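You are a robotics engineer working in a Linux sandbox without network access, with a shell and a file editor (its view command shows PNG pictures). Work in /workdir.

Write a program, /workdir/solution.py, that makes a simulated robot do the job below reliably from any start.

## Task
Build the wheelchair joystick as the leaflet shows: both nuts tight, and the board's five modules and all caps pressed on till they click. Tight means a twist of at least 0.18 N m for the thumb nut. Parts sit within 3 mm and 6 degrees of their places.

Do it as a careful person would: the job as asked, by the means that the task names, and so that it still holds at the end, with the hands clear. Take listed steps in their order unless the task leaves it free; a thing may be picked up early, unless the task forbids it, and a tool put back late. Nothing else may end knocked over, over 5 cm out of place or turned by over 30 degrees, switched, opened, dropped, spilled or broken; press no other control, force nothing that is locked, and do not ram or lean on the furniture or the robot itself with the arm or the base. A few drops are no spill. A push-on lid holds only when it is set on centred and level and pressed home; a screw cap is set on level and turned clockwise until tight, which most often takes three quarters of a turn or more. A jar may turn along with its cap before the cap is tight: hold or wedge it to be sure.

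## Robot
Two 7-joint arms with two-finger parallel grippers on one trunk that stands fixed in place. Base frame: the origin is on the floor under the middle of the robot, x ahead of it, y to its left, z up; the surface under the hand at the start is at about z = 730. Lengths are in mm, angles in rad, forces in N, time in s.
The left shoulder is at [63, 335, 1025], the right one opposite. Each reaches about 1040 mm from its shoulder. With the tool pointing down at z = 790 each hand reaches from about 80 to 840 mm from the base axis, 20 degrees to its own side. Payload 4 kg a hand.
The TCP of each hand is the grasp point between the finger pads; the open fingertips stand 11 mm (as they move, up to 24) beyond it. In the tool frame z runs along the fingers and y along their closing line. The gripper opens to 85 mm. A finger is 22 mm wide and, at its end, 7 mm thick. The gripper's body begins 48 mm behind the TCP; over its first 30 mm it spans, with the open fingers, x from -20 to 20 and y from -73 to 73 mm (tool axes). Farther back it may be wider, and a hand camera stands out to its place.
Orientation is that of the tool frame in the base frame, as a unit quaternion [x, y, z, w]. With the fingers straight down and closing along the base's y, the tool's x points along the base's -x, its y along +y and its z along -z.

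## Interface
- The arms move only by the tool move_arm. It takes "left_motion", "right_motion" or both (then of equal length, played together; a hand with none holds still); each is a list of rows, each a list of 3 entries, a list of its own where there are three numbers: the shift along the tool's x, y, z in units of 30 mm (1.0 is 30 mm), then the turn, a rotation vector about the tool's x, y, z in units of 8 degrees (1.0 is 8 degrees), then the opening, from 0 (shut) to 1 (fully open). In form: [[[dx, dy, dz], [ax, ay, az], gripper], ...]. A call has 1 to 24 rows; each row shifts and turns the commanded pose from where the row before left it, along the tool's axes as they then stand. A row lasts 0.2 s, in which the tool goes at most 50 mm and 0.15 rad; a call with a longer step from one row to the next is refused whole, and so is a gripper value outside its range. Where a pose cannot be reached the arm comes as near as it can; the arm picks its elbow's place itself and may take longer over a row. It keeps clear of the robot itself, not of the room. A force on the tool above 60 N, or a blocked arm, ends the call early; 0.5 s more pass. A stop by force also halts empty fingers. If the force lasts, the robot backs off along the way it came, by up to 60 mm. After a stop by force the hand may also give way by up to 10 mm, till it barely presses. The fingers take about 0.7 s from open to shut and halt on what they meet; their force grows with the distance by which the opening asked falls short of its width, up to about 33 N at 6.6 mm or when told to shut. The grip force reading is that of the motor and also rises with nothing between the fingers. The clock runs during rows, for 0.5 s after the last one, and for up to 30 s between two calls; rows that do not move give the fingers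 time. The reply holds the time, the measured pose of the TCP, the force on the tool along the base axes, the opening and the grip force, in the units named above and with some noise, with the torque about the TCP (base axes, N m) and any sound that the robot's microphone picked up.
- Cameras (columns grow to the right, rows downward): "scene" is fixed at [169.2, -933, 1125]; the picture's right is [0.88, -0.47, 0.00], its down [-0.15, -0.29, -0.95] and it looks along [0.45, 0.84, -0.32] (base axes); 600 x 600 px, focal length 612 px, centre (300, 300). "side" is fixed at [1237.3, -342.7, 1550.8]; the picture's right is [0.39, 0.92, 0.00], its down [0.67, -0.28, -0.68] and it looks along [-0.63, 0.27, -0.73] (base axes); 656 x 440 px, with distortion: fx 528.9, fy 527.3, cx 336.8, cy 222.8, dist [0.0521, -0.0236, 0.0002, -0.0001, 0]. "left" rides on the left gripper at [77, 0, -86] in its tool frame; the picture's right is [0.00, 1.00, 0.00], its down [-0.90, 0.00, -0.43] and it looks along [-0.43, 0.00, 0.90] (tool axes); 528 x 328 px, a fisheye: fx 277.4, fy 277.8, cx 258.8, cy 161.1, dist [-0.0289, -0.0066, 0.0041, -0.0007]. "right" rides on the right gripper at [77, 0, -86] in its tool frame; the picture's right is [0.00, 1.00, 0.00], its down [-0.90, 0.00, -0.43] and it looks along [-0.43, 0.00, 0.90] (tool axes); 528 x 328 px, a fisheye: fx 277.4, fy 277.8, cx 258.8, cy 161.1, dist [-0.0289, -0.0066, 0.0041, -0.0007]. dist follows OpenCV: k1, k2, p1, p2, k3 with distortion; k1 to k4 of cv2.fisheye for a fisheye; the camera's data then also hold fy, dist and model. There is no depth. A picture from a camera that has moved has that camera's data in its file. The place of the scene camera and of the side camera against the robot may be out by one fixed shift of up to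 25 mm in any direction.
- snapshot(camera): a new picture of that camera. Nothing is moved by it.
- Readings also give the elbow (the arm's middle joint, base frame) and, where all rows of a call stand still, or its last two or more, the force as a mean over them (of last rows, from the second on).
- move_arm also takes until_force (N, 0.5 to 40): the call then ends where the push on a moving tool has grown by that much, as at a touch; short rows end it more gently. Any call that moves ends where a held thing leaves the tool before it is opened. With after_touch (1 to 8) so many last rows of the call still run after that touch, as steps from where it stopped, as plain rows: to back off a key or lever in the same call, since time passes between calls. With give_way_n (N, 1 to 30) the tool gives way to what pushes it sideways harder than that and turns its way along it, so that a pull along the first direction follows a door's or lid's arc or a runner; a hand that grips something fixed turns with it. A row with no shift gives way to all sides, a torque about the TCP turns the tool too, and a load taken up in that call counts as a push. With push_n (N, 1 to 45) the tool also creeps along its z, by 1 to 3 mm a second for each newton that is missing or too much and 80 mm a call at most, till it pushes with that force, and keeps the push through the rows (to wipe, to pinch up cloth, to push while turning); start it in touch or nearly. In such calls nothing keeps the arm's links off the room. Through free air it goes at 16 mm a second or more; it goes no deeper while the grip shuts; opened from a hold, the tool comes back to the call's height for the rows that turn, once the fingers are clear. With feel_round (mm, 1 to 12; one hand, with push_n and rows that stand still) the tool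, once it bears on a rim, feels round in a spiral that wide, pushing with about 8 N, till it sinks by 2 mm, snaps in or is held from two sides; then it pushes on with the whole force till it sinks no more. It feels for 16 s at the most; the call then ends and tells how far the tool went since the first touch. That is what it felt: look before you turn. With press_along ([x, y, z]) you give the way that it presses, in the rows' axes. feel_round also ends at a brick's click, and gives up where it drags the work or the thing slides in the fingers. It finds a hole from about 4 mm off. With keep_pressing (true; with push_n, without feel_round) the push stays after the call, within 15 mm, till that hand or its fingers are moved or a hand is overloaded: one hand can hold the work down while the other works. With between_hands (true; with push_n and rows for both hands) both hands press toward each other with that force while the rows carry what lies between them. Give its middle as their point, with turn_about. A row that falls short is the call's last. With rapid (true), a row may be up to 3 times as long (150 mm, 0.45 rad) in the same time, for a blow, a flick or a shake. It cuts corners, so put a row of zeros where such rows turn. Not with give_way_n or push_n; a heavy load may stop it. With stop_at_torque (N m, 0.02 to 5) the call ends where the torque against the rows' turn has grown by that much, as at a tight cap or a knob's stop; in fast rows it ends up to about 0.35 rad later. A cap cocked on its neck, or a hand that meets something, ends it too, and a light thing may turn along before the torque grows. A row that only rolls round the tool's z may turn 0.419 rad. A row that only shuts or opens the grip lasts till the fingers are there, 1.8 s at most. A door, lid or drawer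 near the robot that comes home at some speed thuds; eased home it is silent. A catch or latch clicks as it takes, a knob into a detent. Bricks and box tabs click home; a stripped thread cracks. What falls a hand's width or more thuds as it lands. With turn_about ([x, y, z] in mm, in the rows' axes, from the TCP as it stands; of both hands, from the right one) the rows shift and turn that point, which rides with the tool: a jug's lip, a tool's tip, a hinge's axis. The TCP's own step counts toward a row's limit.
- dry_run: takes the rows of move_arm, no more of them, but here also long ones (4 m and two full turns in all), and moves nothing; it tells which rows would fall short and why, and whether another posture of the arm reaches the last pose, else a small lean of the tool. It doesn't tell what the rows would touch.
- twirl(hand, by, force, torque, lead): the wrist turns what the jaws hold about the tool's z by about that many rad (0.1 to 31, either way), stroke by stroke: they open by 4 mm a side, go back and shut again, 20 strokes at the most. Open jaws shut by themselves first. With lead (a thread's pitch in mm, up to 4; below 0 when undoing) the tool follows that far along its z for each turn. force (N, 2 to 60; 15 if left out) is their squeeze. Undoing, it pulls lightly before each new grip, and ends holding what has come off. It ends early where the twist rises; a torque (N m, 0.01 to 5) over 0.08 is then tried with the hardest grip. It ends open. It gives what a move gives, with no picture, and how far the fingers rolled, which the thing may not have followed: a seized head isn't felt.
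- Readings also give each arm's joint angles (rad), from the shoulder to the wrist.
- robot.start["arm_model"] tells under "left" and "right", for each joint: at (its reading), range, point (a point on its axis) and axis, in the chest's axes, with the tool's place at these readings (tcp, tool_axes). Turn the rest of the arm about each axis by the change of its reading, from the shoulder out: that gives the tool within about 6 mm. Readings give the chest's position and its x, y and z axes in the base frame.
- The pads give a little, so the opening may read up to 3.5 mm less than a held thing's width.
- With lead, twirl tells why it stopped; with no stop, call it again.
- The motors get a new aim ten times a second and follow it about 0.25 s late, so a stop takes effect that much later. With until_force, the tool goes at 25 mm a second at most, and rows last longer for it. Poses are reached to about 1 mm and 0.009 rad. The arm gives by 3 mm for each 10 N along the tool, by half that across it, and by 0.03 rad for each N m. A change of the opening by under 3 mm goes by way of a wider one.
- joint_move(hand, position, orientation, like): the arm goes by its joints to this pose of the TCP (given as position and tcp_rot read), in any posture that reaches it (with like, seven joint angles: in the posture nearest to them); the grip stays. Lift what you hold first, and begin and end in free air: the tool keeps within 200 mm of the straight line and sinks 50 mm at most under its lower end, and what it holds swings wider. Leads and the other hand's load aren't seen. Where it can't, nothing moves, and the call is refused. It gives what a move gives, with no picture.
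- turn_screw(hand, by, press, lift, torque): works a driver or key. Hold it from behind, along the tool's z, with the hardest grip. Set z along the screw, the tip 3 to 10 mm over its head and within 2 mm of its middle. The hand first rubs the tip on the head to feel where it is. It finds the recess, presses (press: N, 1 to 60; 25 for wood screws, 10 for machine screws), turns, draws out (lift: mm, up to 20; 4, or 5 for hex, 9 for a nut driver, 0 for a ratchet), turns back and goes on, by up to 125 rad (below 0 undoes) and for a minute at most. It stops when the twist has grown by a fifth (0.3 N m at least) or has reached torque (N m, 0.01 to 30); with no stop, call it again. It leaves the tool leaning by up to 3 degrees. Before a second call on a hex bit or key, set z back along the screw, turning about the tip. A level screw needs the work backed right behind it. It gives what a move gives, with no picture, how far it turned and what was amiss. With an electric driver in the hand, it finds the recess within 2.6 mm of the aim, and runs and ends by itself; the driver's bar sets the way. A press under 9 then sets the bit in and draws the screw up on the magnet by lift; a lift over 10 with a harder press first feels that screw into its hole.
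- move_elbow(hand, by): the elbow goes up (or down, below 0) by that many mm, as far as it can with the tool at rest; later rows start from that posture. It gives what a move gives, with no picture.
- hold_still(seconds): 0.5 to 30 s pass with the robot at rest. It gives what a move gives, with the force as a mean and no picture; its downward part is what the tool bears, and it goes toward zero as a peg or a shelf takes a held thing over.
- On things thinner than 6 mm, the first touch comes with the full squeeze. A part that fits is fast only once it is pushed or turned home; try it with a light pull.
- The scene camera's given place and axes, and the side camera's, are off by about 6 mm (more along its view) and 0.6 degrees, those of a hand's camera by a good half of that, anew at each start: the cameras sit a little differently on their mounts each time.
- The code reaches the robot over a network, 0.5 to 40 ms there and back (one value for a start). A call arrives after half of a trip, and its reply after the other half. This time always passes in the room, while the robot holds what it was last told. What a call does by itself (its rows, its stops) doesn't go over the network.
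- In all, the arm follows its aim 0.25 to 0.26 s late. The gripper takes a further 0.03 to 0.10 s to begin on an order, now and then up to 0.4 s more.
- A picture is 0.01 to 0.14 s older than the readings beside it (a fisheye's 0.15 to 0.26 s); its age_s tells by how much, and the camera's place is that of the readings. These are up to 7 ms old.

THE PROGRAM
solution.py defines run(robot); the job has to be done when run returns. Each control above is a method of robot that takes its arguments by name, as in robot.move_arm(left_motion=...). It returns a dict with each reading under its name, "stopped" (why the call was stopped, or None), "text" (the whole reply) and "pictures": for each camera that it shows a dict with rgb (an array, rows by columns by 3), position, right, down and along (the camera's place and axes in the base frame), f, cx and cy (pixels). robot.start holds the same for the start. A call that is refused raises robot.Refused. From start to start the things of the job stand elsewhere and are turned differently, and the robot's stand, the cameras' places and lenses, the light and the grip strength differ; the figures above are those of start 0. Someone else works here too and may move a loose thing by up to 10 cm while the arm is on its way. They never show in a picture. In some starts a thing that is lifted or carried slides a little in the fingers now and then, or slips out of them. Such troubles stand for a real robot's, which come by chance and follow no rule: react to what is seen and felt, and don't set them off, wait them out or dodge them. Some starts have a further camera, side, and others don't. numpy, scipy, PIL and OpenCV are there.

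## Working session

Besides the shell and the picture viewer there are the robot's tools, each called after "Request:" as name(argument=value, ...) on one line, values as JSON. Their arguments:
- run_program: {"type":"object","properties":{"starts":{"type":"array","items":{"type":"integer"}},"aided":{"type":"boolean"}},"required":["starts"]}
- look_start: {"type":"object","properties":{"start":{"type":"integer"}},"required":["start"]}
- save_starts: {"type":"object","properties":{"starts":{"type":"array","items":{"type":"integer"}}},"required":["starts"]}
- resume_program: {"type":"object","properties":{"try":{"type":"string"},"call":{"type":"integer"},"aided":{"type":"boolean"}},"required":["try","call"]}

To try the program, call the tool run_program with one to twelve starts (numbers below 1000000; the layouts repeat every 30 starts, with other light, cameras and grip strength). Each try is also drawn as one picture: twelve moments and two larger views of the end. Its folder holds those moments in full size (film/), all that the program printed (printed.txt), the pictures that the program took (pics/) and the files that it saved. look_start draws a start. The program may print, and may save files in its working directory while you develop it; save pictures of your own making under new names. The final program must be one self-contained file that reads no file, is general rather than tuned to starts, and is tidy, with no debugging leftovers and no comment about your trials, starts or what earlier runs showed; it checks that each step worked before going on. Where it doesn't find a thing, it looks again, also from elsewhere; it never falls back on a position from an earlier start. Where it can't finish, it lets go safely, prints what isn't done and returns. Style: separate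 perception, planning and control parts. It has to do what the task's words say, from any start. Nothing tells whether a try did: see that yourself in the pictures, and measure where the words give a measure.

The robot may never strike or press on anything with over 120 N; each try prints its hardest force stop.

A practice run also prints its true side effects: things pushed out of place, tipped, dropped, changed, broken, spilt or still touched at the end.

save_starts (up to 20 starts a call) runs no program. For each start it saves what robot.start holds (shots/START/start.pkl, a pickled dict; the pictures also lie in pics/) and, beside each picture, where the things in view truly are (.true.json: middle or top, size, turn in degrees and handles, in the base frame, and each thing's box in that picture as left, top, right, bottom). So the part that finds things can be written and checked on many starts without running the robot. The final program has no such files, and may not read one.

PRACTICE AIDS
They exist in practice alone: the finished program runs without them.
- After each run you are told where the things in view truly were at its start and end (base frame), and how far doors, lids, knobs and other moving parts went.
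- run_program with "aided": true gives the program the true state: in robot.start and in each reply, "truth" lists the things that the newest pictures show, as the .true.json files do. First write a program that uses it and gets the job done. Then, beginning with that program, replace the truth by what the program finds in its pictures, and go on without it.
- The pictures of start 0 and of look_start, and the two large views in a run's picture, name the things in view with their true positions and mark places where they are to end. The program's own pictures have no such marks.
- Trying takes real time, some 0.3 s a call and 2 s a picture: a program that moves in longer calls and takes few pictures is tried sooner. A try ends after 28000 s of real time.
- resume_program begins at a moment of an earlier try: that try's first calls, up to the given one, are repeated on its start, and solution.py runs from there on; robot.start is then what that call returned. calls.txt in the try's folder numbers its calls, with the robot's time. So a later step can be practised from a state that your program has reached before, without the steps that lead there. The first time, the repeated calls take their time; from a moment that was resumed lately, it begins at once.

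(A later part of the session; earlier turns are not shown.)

View /workdir/tmp/a.png

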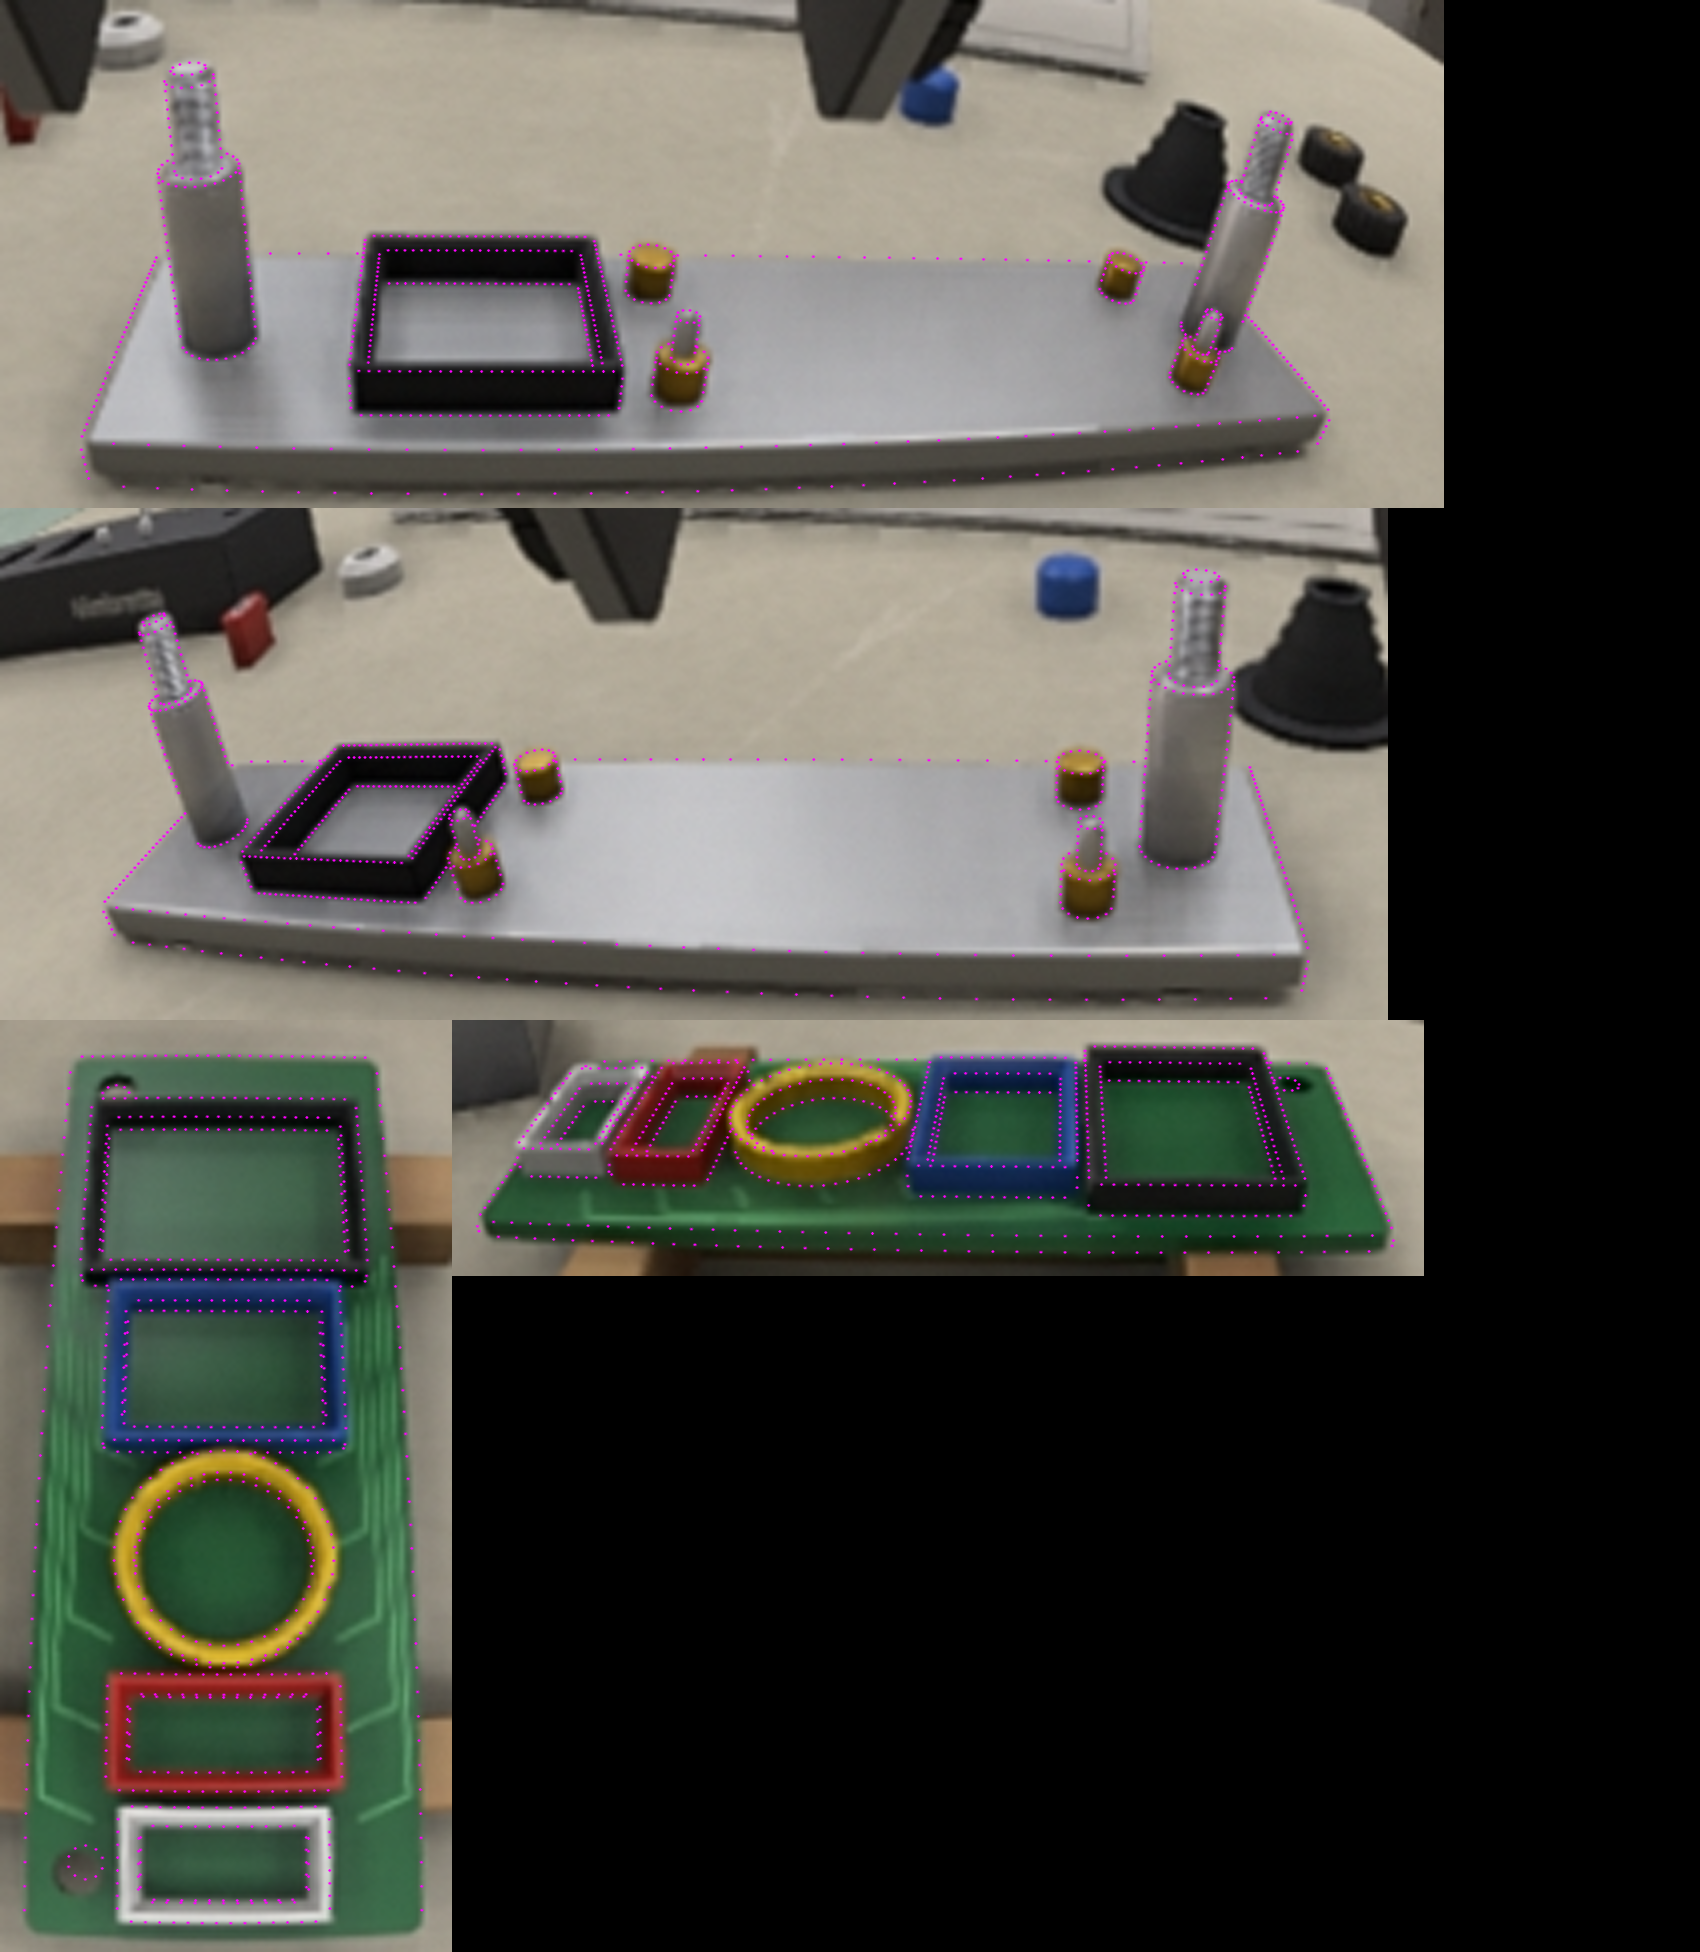

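```bash
cd /workdir; ls -la . src runs
```

```text
.:
total 108
drwxr-xr-x  8 agent agent  4096 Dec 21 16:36 .
drwxr-xr-x 22 root  root   4096 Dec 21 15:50 ..
-rw-r--r--  1 agent agent  1193 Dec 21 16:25 dev1.py
-rw-r--r--  1 agent agent  4558 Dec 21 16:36 dev_shapes.py
-rw-r--r--  1 agent agent  3158 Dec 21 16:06 exlib.py
-rw-r--r--  1 agent agent  3089 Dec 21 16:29 exlib2.py
-rw-r--r--  1 agent agent  1889 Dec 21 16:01 geo.py
drwxr-xr-x  2 agent agent  4096 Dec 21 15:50 pics
drwxr-xr-x  8 agent agent  4096 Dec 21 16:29 runs
drwxr-xr-x 32 agent agent  4096 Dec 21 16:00 shots
-rw-r--r--  1 agent agent 26866 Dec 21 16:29 solution.py
drwxr-xr-x  2 agent agent  4096 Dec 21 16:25 src
drwxr-xr-x  3 agent agent  4096 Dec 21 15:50 start0
-rw-r--r--  1 agent agent  1964 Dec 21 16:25 t1.py
-rw-r--r--  1 agent agent  2100 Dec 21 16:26 t2.py
-rw-r--r--  1 agent agent  1383 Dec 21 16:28 t3.py
-rw-r--r--  1 agent agent   635 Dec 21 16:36 t4.py
-rw-r--r--  1 agent agent  1600 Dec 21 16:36 t5.py
drwxr-xr-x  2 agent agent  4096 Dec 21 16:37 tmp

runs:
total 32
drwxr-xr-x 8 agent agent 4096 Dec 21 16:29 .
drwxr-xr-x 8 agent agent 4096 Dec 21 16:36 ..
drwxr-xr-x 4 agent agent 4096 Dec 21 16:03 003_start0
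drwxr-xr-x 4 agent agent 4096 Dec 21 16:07 004_start9
drwxr-xr-x 4 agent agent 4096 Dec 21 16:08 005_start9
drwxr-xr-x 4 agent agent 4096 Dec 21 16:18 006_start9
drwxr-xr-x 4 agent agent 4096 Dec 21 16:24 007_start2
drwxr-xr-x 4 agent agent 4096 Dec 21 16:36 008_start13

src:
total 32
drwxr-xr-x 2 agent agent 4096 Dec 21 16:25 .
drwxr-xr-x 8 agent agent 4096 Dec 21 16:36 ..
-rw-r--r-- 1 agent agent 1894 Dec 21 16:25 00_head.py
-rw-r--r-- 1 agent agent 6670 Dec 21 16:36 10_shape.py
-rw-r--r-- 1 agent agent 8357 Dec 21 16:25 30_view.py
```

```bash
cd /workdir; cat src/00_head.py src/10_shape.py src/30_view.py
```

```text
"""Builds the wheelchair joystick of the leaflet with two arms and their hand cameras.

The file has five parts: the shapes of the things, perception (finds and measures them in
pictures), planning (grasps, free places, routes), control (moves the arms) and the job.
Lengths are in mm, angles in rad, forces in N. A pose is a 4 x 4 matrix in the base frame.
"""
import itertools
import math
from dataclasses import dataclass, field

import cv2
import numpy as np
from scipy import ndimage
from scipy.optimize import linear_sum_assignment
from scipy.spatial.transform import Rotation

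TABLE = 730.0
HANDS = ("left", "right")
UP = np.array([0.0, 0.0, 1.0])


# ======================================================================================
# Geometry
# ======================================================================================

def wrap(angle, period=2 * math.pi):
    return (angle + period / 2) % period - period / 2


def pose(x=0.0, y=0.0, z=0.0, yaw=0.0):
    c, s = math.cos(yaw), math.sin(yaw)
    return np.array([[c, -s, 0, x], [s, c, 0, y], [0, 0, 1, z], [0, 0, 0, 1.0]])


def rigid(shift=(0, 0, 0), turn=(0, 0, 0)):
    """The pose with this shift and this rotation vector."""
    T = np.eye(4)
    T[:3, :3] = cv2.Rodrigues(np.asarray(turn, float))[0]
    T[:3, 3] = shift
    return T


def inverse(T):
    out = np.eye(4)
    out[:3, :3] = T[:3, :3].T
    out[:3, 3] = -T[:3, :3].T @ T[:3, 3]
    return out


def apply(T, points):
    return np.asarray(points, float) @ T[:3, :3].T + T[:3, 3]


def shifted(T, shift):
    out = T.copy()
    out[:3, 3] += shift
    return out


def turn_of(T):
    return Rotation.from_matrix(T[:3, :3]).as_rotvec()


def yaw_of(T):
    return math.atan2(T[1, 0], T[0, 0])


def lean_of(T):
    return math.acos(min(1.0, max(-1.0, T[2, 2])))


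def unit(v):
    return v / (np.linalg.norm(v, axis=-1, keepdims=True) + 1e-12)


# ======================================================================================
# Shapes: boxes and turned profiles, in a frame at the middle of each thing's foot
# ======================================================================================

class Shape:
    """A rigid thing as coloured boxes and rings, which can be ray traced and has edges."""

    SPACING = 1.6

    def __init__(self):
        self.boxes, self.rings, self.lines, self.circles = [], [], [], []
        self.box_colours, self.ring_colours = [], []

    def block(self, x, y, z, colour):
        """A box without edges of its own; x, y and z are pairs of limits."""
        self.boxes.append(np.array([x, y, z], float).T)
        self.box_colours.append(colour)
        return self

    def outline(self, x, y, z):
        corners = [(x[0], y[0], z), (x[1], y[0], z), (x[1], y[1], z), (x[0], y[1], z)]
        self.lines += [(corners[i - 1], corners[i]) for i in range(4)]
        return self

    def cage(self, x, y, z):
        self.lines += [((a, b, z[0]), (a, b, z[1])) for a in x for b in y]
        return self.outline(x, y, z[0]).outline(x, y, z[1])

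    def box(self, x, y, z, colour):
        return self.block(x, y, z, colour).cage(x, y, z)

    def label(self, x, y, z, colour):
        return self.block(x, y, (z - 0.1, z + 0.05), colour).outline(x, y, z + 0.05)

    def frame(self, x, y, z, wall, colour):
        """Four walls round the opening x by y, with a lead-in at the top."""
        xo, yo = (x[0] - wall, x[1] + wall), (y[0] - wall, y[1] + wall)
        throat = z[1] - 1.5
        for thick, zs in ((wall, (z[0], throat)), (wall / 3, (throat, z[1]))):
            for side in (0, 1):
                inward = thick if side == 0 else -thick
                self.block(sorted((xo[side], xo[side] + inward)), yo, zs, colour)
                self.block(xo, sorted((yo[side], yo[side] + inward)), zs, colour)
        return self.cage(xo, yo, z).outline(x, y, z[0]).outline(x, y, throat)

    def turned(self, x, y, profile, colour):
        """A surface round the vertical through (x, y); the profile lists (radius, height)."""
        for a, b in zip(profile, profile[1:]):
            self.rings.append((x, y, *a, *b))
            self.ring_colours.append(colour)
        self.circles += [(x, y, r, z) for r, z in profile if r > 0]
        return self

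    def spot(self, x, y, radius, z, colour):
        return self.turned(x, y, [(radius, z + 0.08), (0, z + 0.08)], colour)

    def finish(self):
        self.boxes = np.array(self.boxes, float).reshape(-1, 2, 3)
        self.rings = np.array(self.rings, float).reshape(-1, 6)
        self.colours = np.array(self.box_colours + self.ring_colours, float)
        points, tangents = [], []
        for a, b in np.array(self.lines, float).reshape(-1, 2, 3):
            length = np.linalg.norm(b - a)
            count = int(np.clip(length / self.SPACING, 2, 40))
            points.append(a + np.outer(np.linspace(0, 1, count + 2)[1:-1], b - a))
            tangents.append(np.tile((b - a) / length, (count, 1)))
        for x, y, r, z in self.circles:
            angles = np.linspace(0, 2 * math.pi, int(np.clip(6.3 * r / self.SPACING, 10, 60)), False)
            c, s = np.cos(angles), np.sin(angles)
            points.append(np.c_[x + r * c, y + r * s, np.full_like(c, z)])
            tangents.append(np.c_[-s, c, 0 * c])
        self.points, self.tangents = np.vstack(points), np.vstack(tangents)
        self.low, self.high = self.points.min(0), self.points.max(0)
        self.corners = np.array(list(itertools.product(*zip(self.low, self.high))))
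        self.middle = (self.low + self.high) / 2
        self.radius = np.linalg.norm(self.high - self.middle) + 0.5
        return self

    def edges(self, eye):
        """Points and directions of the creases and of the outlines as seen from eye."""
        points, tangents = [self.points], [self.tangents]
        for x, y, r0, z0, r1, z1 in self.rings:
            if abs(z1 - z0) < 3.5:
                continue
            away = math.hypot(eye[0] - x, eye[1] - y)
            cosine = (r0 + (r1 - r0) * (eye[2] - z0) / (z1 - z0)) / max(away, 1e-6)
            if abs(cosine) > 0.97:
                continue
            share = np.linspace(0, 1, int(np.clip(abs(z1 - z0) / self.SPACING, 2, 20)) + 2)[1:-1]
            for side in (-1, 1):
                angle = math.atan2(eye[1] - y, eye[0] - x) + side * math.acos(cosine)
                a, b = (np.array([x + r * math.cos(angle), y + r * math.sin(angle), z])
                        for r, z in ((r0, z0), (r1, z1)))
                points.append(a + np.outer(share, b - a))
                tangents.append(np.tile(unit(b - a), (len(share), 1)))
        return np.vstack(points), np.vstack(tangents)

    def trace(self, eye, rays):
        """For rays from eye: the distance to the first hit, its colour and its normal."""
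        depth, which, normal = np.full(len(rays), np.inf), np.zeros(len(rays), int), np.zeros((len(rays), 3))
        rays = np.where(np.abs(rays) < 1e-9, 1e-9, rays)

        def keep(index, hit, distance, normals):
            hit = np.flatnonzero(hit & (distance > 0) & (distance < depth))
            depth[hit], which[hit], normal[hit] = distance[hit], index, normals(hit)

        for index, (low, high) in enumerate(self.boxes):
            t0, t1 = (low - eye) / rays, (high - eye) / rays
            near, far = np.minimum(t0, t1), np.maximum(t0, t1).min(1)
            enter = near.max(1)
            keep(index, enter < far, enter, lambda i: np.eye(3)[near[i].argmax(1)])
        dx, dy, dz = rays.T
        for index, (x, y, r0, z0, r1, z1) in enumerate(self.rings, len(self.boxes)):
            ex, ey = eye[0] - x, eye[1] - y
            if z0 == z1:
                t = (z0 - eye[2]) / dz
                r = np.hypot(ex + t * dx, ey + t * dy)
                keep(index, (r - r0) * (r - r1) <= 0, t, lambda i: UP)
                continue
            slope = (r1 - r0) / (z1 - z0)
            r = r0 + slope * (eye[2] - z0)
            a = dx * dx + dy * dy - (slope * dz) ** 2 + 1e-12
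            b = ex * dx + ey * dy - r * slope * dz
            square = b * b - a * (ex * ex + ey * ey - r * r)
            root = np.sqrt(np.maximum(square, 0))
            for t in ((-b - root) / a, (-b + root) / a):
                z = eye[2] + t * dz
                keep(index, (square > 0) & ((z - z0) * (z - z1) <= 0), t,
                     lambda i: unit(np.c_[ex + t[i] * dx[i], ey + t[i] * dy[i], -slope * (r0 + slope * (z[i] - z0))]))
        normal *= -np.sign((normal * rays).sum(1))[:, None]
        return depth, self.colours[which], normal


# ======================================================================================
# Perception: pictures, and what a scene of shapes would look like in them
# ======================================================================================

CAMERA_PLACE = np.array([77.0, 0.0, -86.0])
CAMERA_AXES = np.array([[0, -0.9026, -0.4305], [1, 0, 0], [0, -0.4305, 0.9026]])


class Mount:
    """Where a hand camera sits on its tool; refined by calibration."""

    def __init__(self):
        self.pose = np.eye(4)
        self.pose[:3, :3], self.pose[:3, 3] = Rotation.from_matrix(CAMERA_AXES).as_matrix(), CAMERA_PLACE


class View:
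    """One picture of a hand camera, with the pose and the opening of its tool."""

    def __init__(self, picture, position, opening, mount):
        self.rgb = picture["rgb"].astype(np.float32)
        self.focal = np.array([picture["f"], picture["fy"]])
        self.centre = np.array([picture["cx"], picture["cy"]])
        self.distortion = np.array(picture["dist"], float)
        axes = np.column_stack([picture["right"], picture["down"], picture["along"]])
        self.tool = np.eye(4)
        self.tool[:3, :3] = Rotation.from_matrix(axes @ CAMERA_AXES.T).as_matrix()
        self.tool[:3, 3] = position
        self.opening, self.mount = opening, mount

    @property
    def pose(self):
        return self.tool @ self.mount.pose

    @property
    def eye(self):
        return self.pose[:3, 3]

    def _bend(self, angle):
        return angle * np.polyval(np.r_[self.distortion[::-1], 1.0], angle * angle)

    def pixels(self, local):
        """Pixels of points that are given in the camera's own frame."""
        across = np.hypot(local[..., 0], local[..., 1]) + 1e-9
        scale = self._bend(np.minimum(np.arctan2(across, local[..., 2]), 1.5)) / across
        return local[..., :2] * scale[..., None] * self.focal + self.centre

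    def project(self, points):
        return self.pixels(apply(inverse(self.pose), points))

    def rays(self, pixels):
        plane = (np.asarray(pixels, float) - self.centre) / self.focal
        bent = np.linalg.norm(plane, axis=-1, keepdims=True) + 1e-9
        angles = np.linspace(0, 1.5, 300)
        angle = np.interp(bent, self._bend(angles), angles)
        return np.concatenate([plane / bent * np.sin(angle), np.cos(angle)], -1) @ self.pose[:3, :3].T

    def at_height(self, pixels, z):
        rays = self.rays(pixels)
        return self.eye + rays * ((z - self.eye[2]) / np.minimum(rays[..., 2:], -1e-3))

    def holds(self, pixels, margin=4):
        """Whether pixels lie in the picture and inside the lens's dark corners."""
        rows, columns = self.rgb.shape[:2]
        u, v = pixels[..., 0], pixels[..., 1]
        return ((u >= margin) & (u < columns - 1 - margin) & (v >= margin) & (v < rows - 1 - margin)
                & (np.linalg.norm(pixels - self.centre, axis=-1) < 272 - margin))

    def sample(self, pixels, image=None):
        image = self.rgb if image is None else image
        grid = np.ascontiguousarray(pixels, np.float32).reshape(len(pixels), -1, 2)
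        values = cv2.remap(image, grid, None, cv2.INTER_CUBIC, borderMode=cv2.BORDER_REPLICATE)
        return values.reshape(pixels.shape[:-1] + image.shape[2:])

    def fingers(self):
        return finger_shape(self.opening), self.tool


def render(scene, eye, rays):
    """Distance, colour and index into scene (a list of shape and pose; -1: table) along rays."""
    depth = np.where(rays[:, 2] < -1e-3, (TABLE - eye[2]) / np.minimum(rays[:, 2], -1e-3), 1e5) + 0.01
    colour, owner = np.tile(TABLE_TOP, (len(rays), 1)), np.full(len(rays), -1)
    for index, (shape, T) in enumerate(scene):
        towards = apply(T, shape.middle) - eye
        near = np.flatnonzero(towards @ towards - (rays @ towards) ** 2 < shape.radius ** 2)
        if len(near):
            distance, paint, normal = shape.trace(apply(inverse(T), eye), rays[near] @ T[:3, :3])
            first = distance < depth[near]
            light = 0.58 + 0.42 * (normal[first] @ T[2, :3])
            hit = near[first]
            depth[hit], colour[hit], owner[hit] = distance[first], paint[first] * light[:, None], index
    return depth, colour, owner


@dataclass
class Edges:
    """Visible edge points of a shape in one view, and where the picture has them."""
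    view: View
    points: np.ndarray
    normals: np.ndarray
    contrast: np.ndarray
    pixels: np.ndarray
    weights: np.ndarray = None


def visible_edges(view, shape, T, others=()):
    """The edges of shape at T that view should show, with the change of colour across each."""
    eye = view.eye
    points, tangents = shape.edges(apply(inverse(T), eye))
    world = apply(T, points)
    pixels = view.project(world)
    along = view.project(world + 0.1 * tangents @ T[:3, :3].T) - pixels
    distance = np.linalg.norm(world - eye, axis=1)
    seen = view.holds(pixels) & (np.linalg.norm(along, axis=1) * distance > 0.03 * view.focal[0])
    points, pixels, distance = points[seen], pixels[seen], distance[seen]
    normals = unit(along[seen]) @ np.array([[0.0, 1.0], [-1.0, 0.0]])
    steps = np.array([-0.15, 0.15, -1.2, 1.2, -3.0, 3.0])[:, None, None]
    rays = view.rays((pixels + steps * normals).reshape(-1, 2))
    depth, colour, owner = render([(shape, T), view.fingers(), *others], eye, rays)
    depth, colour, owner = depth.reshape(6, -1), colour.reshape(6, -1, 3), owner.reshape(6, -1)
    own = (np.abs(depth[:2] - distance) < 1.5) & (owner[:2] == 0)
    contrast = (colour[1] - colour[0] + colour[3] - colour[2]) / 2
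    stepped = np.abs(depth[0] - depth[1]) > 3
    keep = own.any(0) & (depth[:2].min(0) > distance - 1.5) & (owner != 1).all(0)
    keep &= stepped | (np.linalg.norm(colour[1] - colour[0], axis=1) > 4)
    return Edges(view, points[keep], normals[keep], contrast[keep], pixels[keep])


def edge_strength(gradient, contrast):
    """How well colour gradients (points, ..., 3) agree with the expected contrasts (points, 3)."""
    shape = (len(contrast),) + (1,) * (gradient.ndim - 2)
    trust = np.clip((np.linalg.norm(contrast, axis=1) - 25) / 50, 0, 0.85).reshape(shape)
    signed = (gradient * unit(contrast).reshape(shape + (3,))).sum(-1)
    return trust * np.maximum(signed, 0) + (1 - trust) * np.linalg.norm(gradient, axis=-1) * np.where(
        signed < 0, 1 - trust, 1)


def snap_edges(edges, reach):
    """Moves each edge point to the best matching edge of the picture within reach pixels."""
    steps = np.arange(-reach - 1, reach + 1.01, 0.5)
    normals = edges.normals[:, None, None]
    sideways = normals[..., ::-1] * [1, -1] * np.array([-1.0, 0.0, 1.0])[:, None]
    profile = edges.view.sample(edges.pixels[:, None, None] + normals * steps[:, None, None] + sideways).mean(2)
    strength = edge_strength(profile[:, 2:] - profile[:, :-2], edges.contrast)
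    left, mid, right = strength[:, :-2], strength[:, 1:-1], strength[:, 2:]
    offsets = steps[2:-2]
    merit = np.where((mid > left) & (mid >= right), np.sqrt(mid) * np.exp(-0.5 * (offsets / reach) ** 2), 0)
    best = np.arange(len(merit)), merit.argmax(1)
    curvature = np.minimum(left[best] - 2 * mid[best] + right[best], -1e-6)
    offset = offsets[best[1]] + 0.25 * np.clip((left[best] - right[best]) / curvature, -1, 1)
    weights = np.where(merit[best] > 0, np.clip((mid[best] - 2.5) / 18, 0, 1), 0)
    return Edges(edges.view, edges.points, edges.normals, edges.contrast,
                 edges.pixels + offset[:, None] * edges.normals, weights)


def edge_errors(edges, camera_from_shape):
    return ((edges.view.pixels(apply(camera_from_shape, edges.points)) - edges.pixels) * edges.normals).sum(1)


def robust_solve(errors, weights, spread, scale, start=None, rounds=4):
    """Parameters that make errors(parameters) small; spread is how far each may be from zero."""
    x = np.zeros(len(spread)) if start is None else start.copy()
    here = errors(x)
    steps = np.minimum(spread, 1.0) * 1e-3
    slope = np.column_stack([(errors(x + d) - here) / h for d, h in zip(np.diag(steps), steps)])
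    for _ in range(rounds):
        trust = weights / (1 + (here / scale) ** 2) ** 2
        normal = slope.T @ (slope * trust[:, None]) + np.diag(1 / spread ** 2)
        x -= np.linalg.solve(normal, slope.T @ (trust * here) + x / spread ** 2)
        here = errors(x)
    return x, here
```

```bash
cd /workdir; cat dev_shapes.py exlib2.py dev1.py geo.py
```

```text
# parametric shapes for measuring
TABLE_TOP=np.array([185.,180,150])
STEEL=(195,197,195); BLACK=(48,48,48); BRASS=(215,165,50); WHITE=(225,225,215); HOLE=(25,25,22); GREY=(135,138,138)
RED=(175,42,38); BLUE=(48,85,175); YELLOW=(235,195,45); GREEN=(45,140,75); ORANGE=(205,100,45); PCB=(48,105,58); WOOD=(175,125,78); LABEL=(215,215,215); DARK=(72,74,76)
def span(c,s): return (c-s/2,c+s/2)
def finger_tip(opening):
    return 10.6+math.sqrt(57.15**2-(opening/2-4.9)**2)-43.04
_fs={}
def finger_shape(opening):
    k=round(opening)
    if k not in _fs:
        s=Shape(); h=k/2; tip=finger_tip(k)
        for side in(-1,1):
            s.box((-14,14),sorted((side*(h-2.5),side*(h+16))),(tip-40,tip+3),BLACK)
            s.box((-23,23),sorted((side*(h-5),side*75)),(-60,tip-33),BLACK)
        s.box((-24,24),(-60,60),(-90,-45),BLACK)
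        _fs[k]=s.finish()
    return _fs[k]
PAR={}
def par(name,**kw):
    def deco(f): PAR[name]=(f,kw); return f
    return deco
@par('joystick base',t=6,sx=-55,si=37,w=2.5,sh=16,px=102,pr=6.3,ph=42,sr=4,st=61,x0=-23,x1=85,y0=16.5,br=4.4,bh=15,nr=2,nh=24,sc=58.5,sr2=2.8)
def _(p):
    s=Shape().box((-120,120),(-30,30),(0,p.t),STEEL).frame(span(p.sx,p.si),span(0,p.si),(p.t,p.sh),p.w,BLACK)
    for x in(-p.px,p.px): s.turned(x,0,[(p.pr,p.t),(p.pr,p.ph),(p.sr,p.ph),(p.sr,p.sc),(p.sr2,p.st),(0,p.st)],STEEL)
    for x in(p.x0,p.x1):
        for y in(-p.y0,p.y0): s.turned(x,y,[(p.br,p.t),(p.br,p.bh),(0,p.bh)],BRASS)
        s.turned(x,-p.y0,[(p.nr,p.bh),(p.nr,p.nh),(0,p.nh)],STEEL)
    return s
@par('circuit board',t=2,h=8,w=2.2,d=-36,dx=23,dy=33,r=-10,rx=17,ry=25,b=15,br=10.5,f=36,fx=9,fy=22,a=51.5,ax=9,ay=19,h0=-55,h1=53,hy=-16,hr=2.8)
def _(p):
    s=Shape().box((-61,61),(-23,23),(0,p.t),PCB)
    for c,x,y,col in((p.d,p.dx,p.dy,BLACK),(p.r,p.rx,p.ry,BLUE),(p.f,p.fx,p.fy,RED),(p.a,p.ax,p.ay,WHITE)): s.frame(span(c,x),span(0,y),(p.t,p.h),p.w,col)
    s.turned(p.b,0,[(p.br+p.w,p.t),(p.br+p.w,p.h),(p.br,p.h-1.5),(p.br,p.t)],YELLOW)
    for x in(p.h0,p.h1): s.spot(x,p.hy,p.hr,p.t,(100,100,85))
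    return s
@par('joystick cover',h=37,px=102,pr=4.8,sx=-55,sr=15,d=-4,dx=26,dy=36,x0=36,x1=64,y0=15,nr=2.8,nh=45,nc=43.5,nr2=2)
def _(p):
    s=Shape().box((-120,120),(-30,30),(0,p.h),DARK)
    for x in(-p.px,p.px): s.spot(x,0,p.pr,p.h,HOLE)
    s.spot(p.sx,0,p.sr,p.h,(55,55,45)).label(span(p.d,p.dx),span(0,p.dy),p.h,(55,55,45))
    for x in(p.x0,p.x1):
        for y in(-p.y0,p.y0): s.turned(x,y,[(p.nr,p.h),(p.nr,p.nc),(p.nr2,p.nh),(0,p.nh)],WHITE)
    return s
@par('stick unit',w=36,h=20,r=5,h1=70,r2=3.5,h2=94,hc=92,r3=2.3)
def _(p): return Shape().box(span(0,p.w),span(0,p.w),(0,p.h),GREY).turned(0,0,[(p.r,p.h),(p.r,p.h1),(p.r2,p.h1),(p.r2,p.hc),(p.r3,p.h2),(0,p.h2)],STEEL)
@par('centring cone',r=12,h1=9,r2=8.5,h=13,ri=5.6)
def _(p): return Shape().turned(0,0,[(p.r,0),(p.r,p.h1),(p.r2,p.h),(p.ri,p.h)],WHITE).spot(0,0,p.ri,p.h,(80,80,70))
def module(p,c,l): return Shape().box(span(0,p.x),span(0,p.y),(0,p.h),c).label(span(0,p.lx),span(0,p.ly),p.h,l)
@par('plug-in fuse',x=8,y=21,h=19,lx=4.8,ly=13)
def _(p): return module(p,RED,LABEL)
@par('radio module',x=8,y=18,h=21,lx=4.8,ly=11)
def _(p): return module(p,WHITE,LABEL)
@par('relay',x=16,y=24,h=19,lx=9.6,ly=14.5)
def _(p): return module(p,BLUE,LABEL)
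@par('display',x=22,y=32,h=28,lx=13,ly=25)
def _(p): return module(p,BLACK,(125,175,130))
@par('buzzer',r=10,h=16,ri=2)
def _(p): return Shape().turned(0,0,[(p.r,0),(p.r,p.h),(0,p.h)],YELLOW).spot(0,0,p.ri,p.h,HOLE)
@par('thumb nut',r=13,h=14,rb=7,ri=4.7)
def _(p): return Shape().turned(0,0,[(p.r,0),(p.r,p.h),(p.rb,p.h)],BLACK).turned(0,0,[(p.rb,p.h),(p.ri,p.h)],BRASS).spot(0,0,p.ri,p.h,HOLE)
@par('stick gaiter',r=24,h1=3,r2=18,r3=8.5,h=31,ri=6)
def _(p): return Shape().turned(0,0,[(p.r,0),(p.r,p.h1),(p.r2,p.h1),(p.r3,p.h),(p.ri,p.h)],BLACK).spot(0,0,p.ri,p.h,(5,5,5))
@par('gaiter ring',r=27,h=11,ri=20)
def _(p): return Shape().turned(0,0,[(p.r,0),(p.r,p.h),(p.ri,p.h),(p.ri,3)],STEEL)
@par('goalpost handle',x=26,y=86,t=12,w=10,h=36,ri=4.2)
def _(p):
    s=Shape().box(span(0,p.x),span(0,p.y),(0,p.t),ORANGE).spot(0,0,p.ri,p.t,(70,25,10))
    for k in(-1,1): s.box(span(0,p.x),span(k*(p.y-p.w)/2,p.w),(p.t,p.h),ORANGE)
    return s
@par('handle cap',r=10,h1=15.5,r2=8.5,h=18)
def _(p): return Shape().turned(0,0,[(p.r,0),(p.r,p.h1),(p.r2,p.h),(0,p.h)],BLACK)
@par('cap',r=9,h1=12,r2=7.5,h=14)
def _(p): return Shape().turned(0,0,[(p.r,0),(p.r,p.h1),(p.r2,p.h),(0,p.h)],BLUE)
from types import SimpleNamespace as NS
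def make(name,**kw):
    f,d=PAR[name]; return f(NS(**{**d,**kw})).finish()
import pickle,time
SHOULDER={'left':np.array([63,335,1025.]),'right':np.array([63,-335,1025.])}
FLIP=np.diag([-1.,1,-1,1])
def tool_pose(position,yaw,tilt=(0,0,0)):
    return rigid(position,tilt)@pose(yaw=yaw)@FLIP
def tool_angles(T):
    axis=np.cross(-UP,T[:3,2]); tilt=unit(axis)*math.atan2(np.linalg.norm(axis),-T[2,2])
    return yaw_of(rigid(turn=-tilt)@T@FLIP),tilt
def wrist_from_shoulder(hand,T): return T[:3,3]-310*T[:3,2]-SHOULDER[hand]
def roll_of(hand,T):
    w=wrist_from_shoulder(hand,T); return (tool_angles(T)[0]-math.atan2(w[1],w[0]))%(2*math.pi)
class Arm:
    def __init__(s,robot,hand,st):
        s.r=robot; s.h=hand; s.st=st; s.g=1.0; s.aim=s.pose
    def get(s,k): return np.array(s.st['last'][s.h+'_'+k],float)
    @property
    def pose(s):
        T=np.eye(4); T[:3,:3]=Rotation.from_quat(s.get('tcp_rot')).as_matrix(); T[:3,3]=s.get('position'); return T
    def rows(s,targets,step):
        out=[]; q=s.get('joint angles')[6]; roll=math.pi+(q if s.h=='right' else -q); here=s.aim
        for T in targets:
            (y0,t0),(y1,t1)=tool_angles(here),tool_angles(T)
            a0,a1=[math.atan2(*wrist_from_shoulder(s.h,X)[1::-1]) for X in (here,T)]
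            want=roll_of(s.h,T)-roll+a1-a0
            dy=want+wrap(y1-y0-want); roll+=dy-(a1-a0)
            p0,p1=here[:3,3],T[:3,3]
            n=max(1,math.ceil(max(np.linalg.norm(p1-p0)/step,(abs(dy)+np.linalg.norm(t1-t0))/0.145)))
            for k in range(1,n+1):
                N=tool_pose(p0+(p1-p0)*k/n,y0+dy*k/n,t0+(t1-t0)*k/n); D=inverse(here)@N; here=N
                out.append([(D[:3,3]/30).tolist(),(np.degrees(turn_of(D))/8).tolist(),float(s.g)])
        s.aim=here; return out
    def run(s,rows,**kw):
        for i in range(0,len(rows),24):
            r=s.st['last']=s.r.move_arm(**{s.h+'_motion':rows[i:i+24]},**kw)
            if r['stopped']: break
        return r
    def go(s,*targets,g=None,step=45,hold=0,**kw):
        if g is not None: s.g=g
        r=s.run(s.rows(targets,step)+[[[0,0,0],[0,0,0],float(s.g)]]*hold,**kw)
        D=inverse(s.aim)@s.pose
        if r['stopped']: print('STOP',r['stopped']); s.aim=s.pose
        elif np.linalg.norm(D[:3,3])>6 or np.linalg.norm(turn_of(D))>0.03: print('SHORT',D[:3,3],turn_of(D),r['text'][:150]); s.aim=s.pose
        elif hold and not kw: s.aim=s.aim@rigid(D[:3,3]*0.6,turn_of(D)*0.6)
        return r
    def hop(s,T,z,**kw):
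        a=s.aim.copy(); a[2,3]=max(z,a[2,3]); b=T.copy(); b[2,3]=max(z,b[2,3]); return s.go(a,b,T,**kw)
    def snap(s,name=''):
        c=dict(s.r.snapshot(camera=s.h)['pictures'][s.h]); c.update(tcp=s.get('position'),R=s.pose[:3,:3],hand=s.h,width=float(s.get('gripper_width')),name=name,q=s.get('joint angles'))
        o='left' if s.h=='right' else 'right'; c['other']=(s.st['last'][o+'_position'],s.st['last'][o+'_tcp_rot'],s.st['last'][o+'_gripper_width']); return c
def looking(c,yaw,inc,dist):
    d=np.array([math.cos(yaw),math.sin(yaw),0])
    T=tool_pose([0,0,0],yaw,np.cross(-UP,d)*(inc-math.radians(25.5)))
    C=T@Mount().pose
    return shifted(T,np.array(c)-C[:3,2]*dist-C[:3,3])
for f in ['src/00_head.py','src/10_shape.py','dev_shapes.py','src/30_view.py']: exec(open(f).read())
import pickle,geo
np.set_printoptions(precision=3,suppress=True,linewidth=160)
def overlay(view,items,scale=3,pad=15,raw=False):
    px=np.vstack([view.project(apply(T,s.corners)) for s,T in items]); lo=np.maximum(px.min(0)-pad,0).astype(int); hi=np.minimum(px.max(0)+pad,[527,327]).astype(int)
    im=cv2.resize(view.rgb[lo[1]:hi[1],lo[0]:hi[0],::-1].astype(np.uint8),None,fx=scale,fy=scale,interpolation=cv2.INTER_CUBIC)
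    for i,(s,T) in enumerate(items):
        e=visible_edges(view,s,T,items[:i]+items[i+1:])
        for p in ((e.pixels-lo+0.5)*scale-0.5): cv2.circle(im,(int(p[0]*16),int(p[1]*16)),12,(255,0,255),-1,cv2.LINE_AA,4)
    return im[::-1,::-1].copy()
def tile(ims,path,W=1800):
    rows=[];cur=[];w=0
    for im in ims:
        if cur and w+im.shape[1]>W: rows.append(cur);cur=[];w=0
        cur.append(im[:,:W]);w+=im.shape[1]
    rows.append(cur); out=[]
    for r in rows:
        h=max(i.shape[0] for i in r); a=np.hstack([np.pad(i,((0,h-i.shape[0]),(0,0),(0,0))) for i in r]); out.append(np.pad(a,((0,0),(0,W-a.shape[1]),(0,0))))
    cv2.imwrite(path,np.vstack(out))
import numpy as np, cv2, json, pickle, glob
def rays(cam, uv):
    uv=np.asarray(uv,float).reshape(-1,1,2)
    K=np.array([[cam['f'],0,cam['cx']],[0,cam.get('fy',cam['f']),cam['cy']],[0,0,1]])
    m=cam.get('model')
    if m=='fisheye': n=cv2.fisheye.undistortPoints(uv,K,np.array(cam['dist'],float))
    elif m: n=cv2.undistortPoints(uv,K,np.array(cam['dist'],float))
    else: n=cv2.undistortPoints(uv,K,None)
    n=n.reshape(-1,2)
    R=np.array([cam['right'],cam['down'],cam['along']])
    d=np.c_[n,np.ones(len(n))]@R
    return d/np.linalg.norm(d,axis=1,keepdims=True)
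def onz(cam,uv,z):
    d=rays(cam,uv); p=np.array(cam['position'])
    return p+d*((z-p[2])/d[:,2])[:,None]
def proj(cam,P):
    P=np.asarray(P,float); sh=P.shape[:-1]; P=P.reshape(-1,3)
    R=np.array([cam['right'],cam['down'],cam['along']])
    q=(P-np.array(cam['position']))@R.T
    m=cam.get('model')
    if m=='fisheye':
        r=np.hypot(q[:,0],q[:,1])+1e-12; th=np.arctan2(r,q[:,2]); k=cam['dist']; t2=th*th
        td=th*(1+t2*(k[0]+t2*(k[1]+t2*(k[2]+t2*k[3]))))
        x=q[:,0]*td/r; y=q[:,1]*td/r
    else:
        x=q[:,0]/q[:,2]; y=q[:,1]/q[:,2]
        if m:
            k1,k2,p1,p2,k3=cam['dist']; r2=x*x+y*y; s=1+r2*(k1+r2*(k2+r2*k3))
            x,y=x*s+2*p1*x*y+p2*(r2+2*x*x), y*s+p1*(r2+2*y*y)+2*p2*x*y
    return np.stack([cam['f']*x+cam['cx'],cam.get('fy',cam['f'])*y+cam['cy']],-1).reshape(*sh,2)
def tri(cams,uvs):
    A=np.zeros((3,3));b=np.zeros(3)
    for c,uv in zip(cams,uvs):
        d=rays(c,uv)[0]; M=np.eye(3)-np.outer(d,d); A+=M; b+=M@np.array(c['position'])
    return np.linalg.solve(A,b)
def start(s): return pickle.load(open(f'/workdir/shots/{s}/start.pkl','rb'))
def truth(s):
    th={}
    for f in glob.glob(f'/workdir/shots/{s}/pics/*.true.json'):
        for t in json.load(open(f))['things']: th[(t['name'],tuple(t['centre']))]=t
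    return [th[k] for k in sorted(th)]
```

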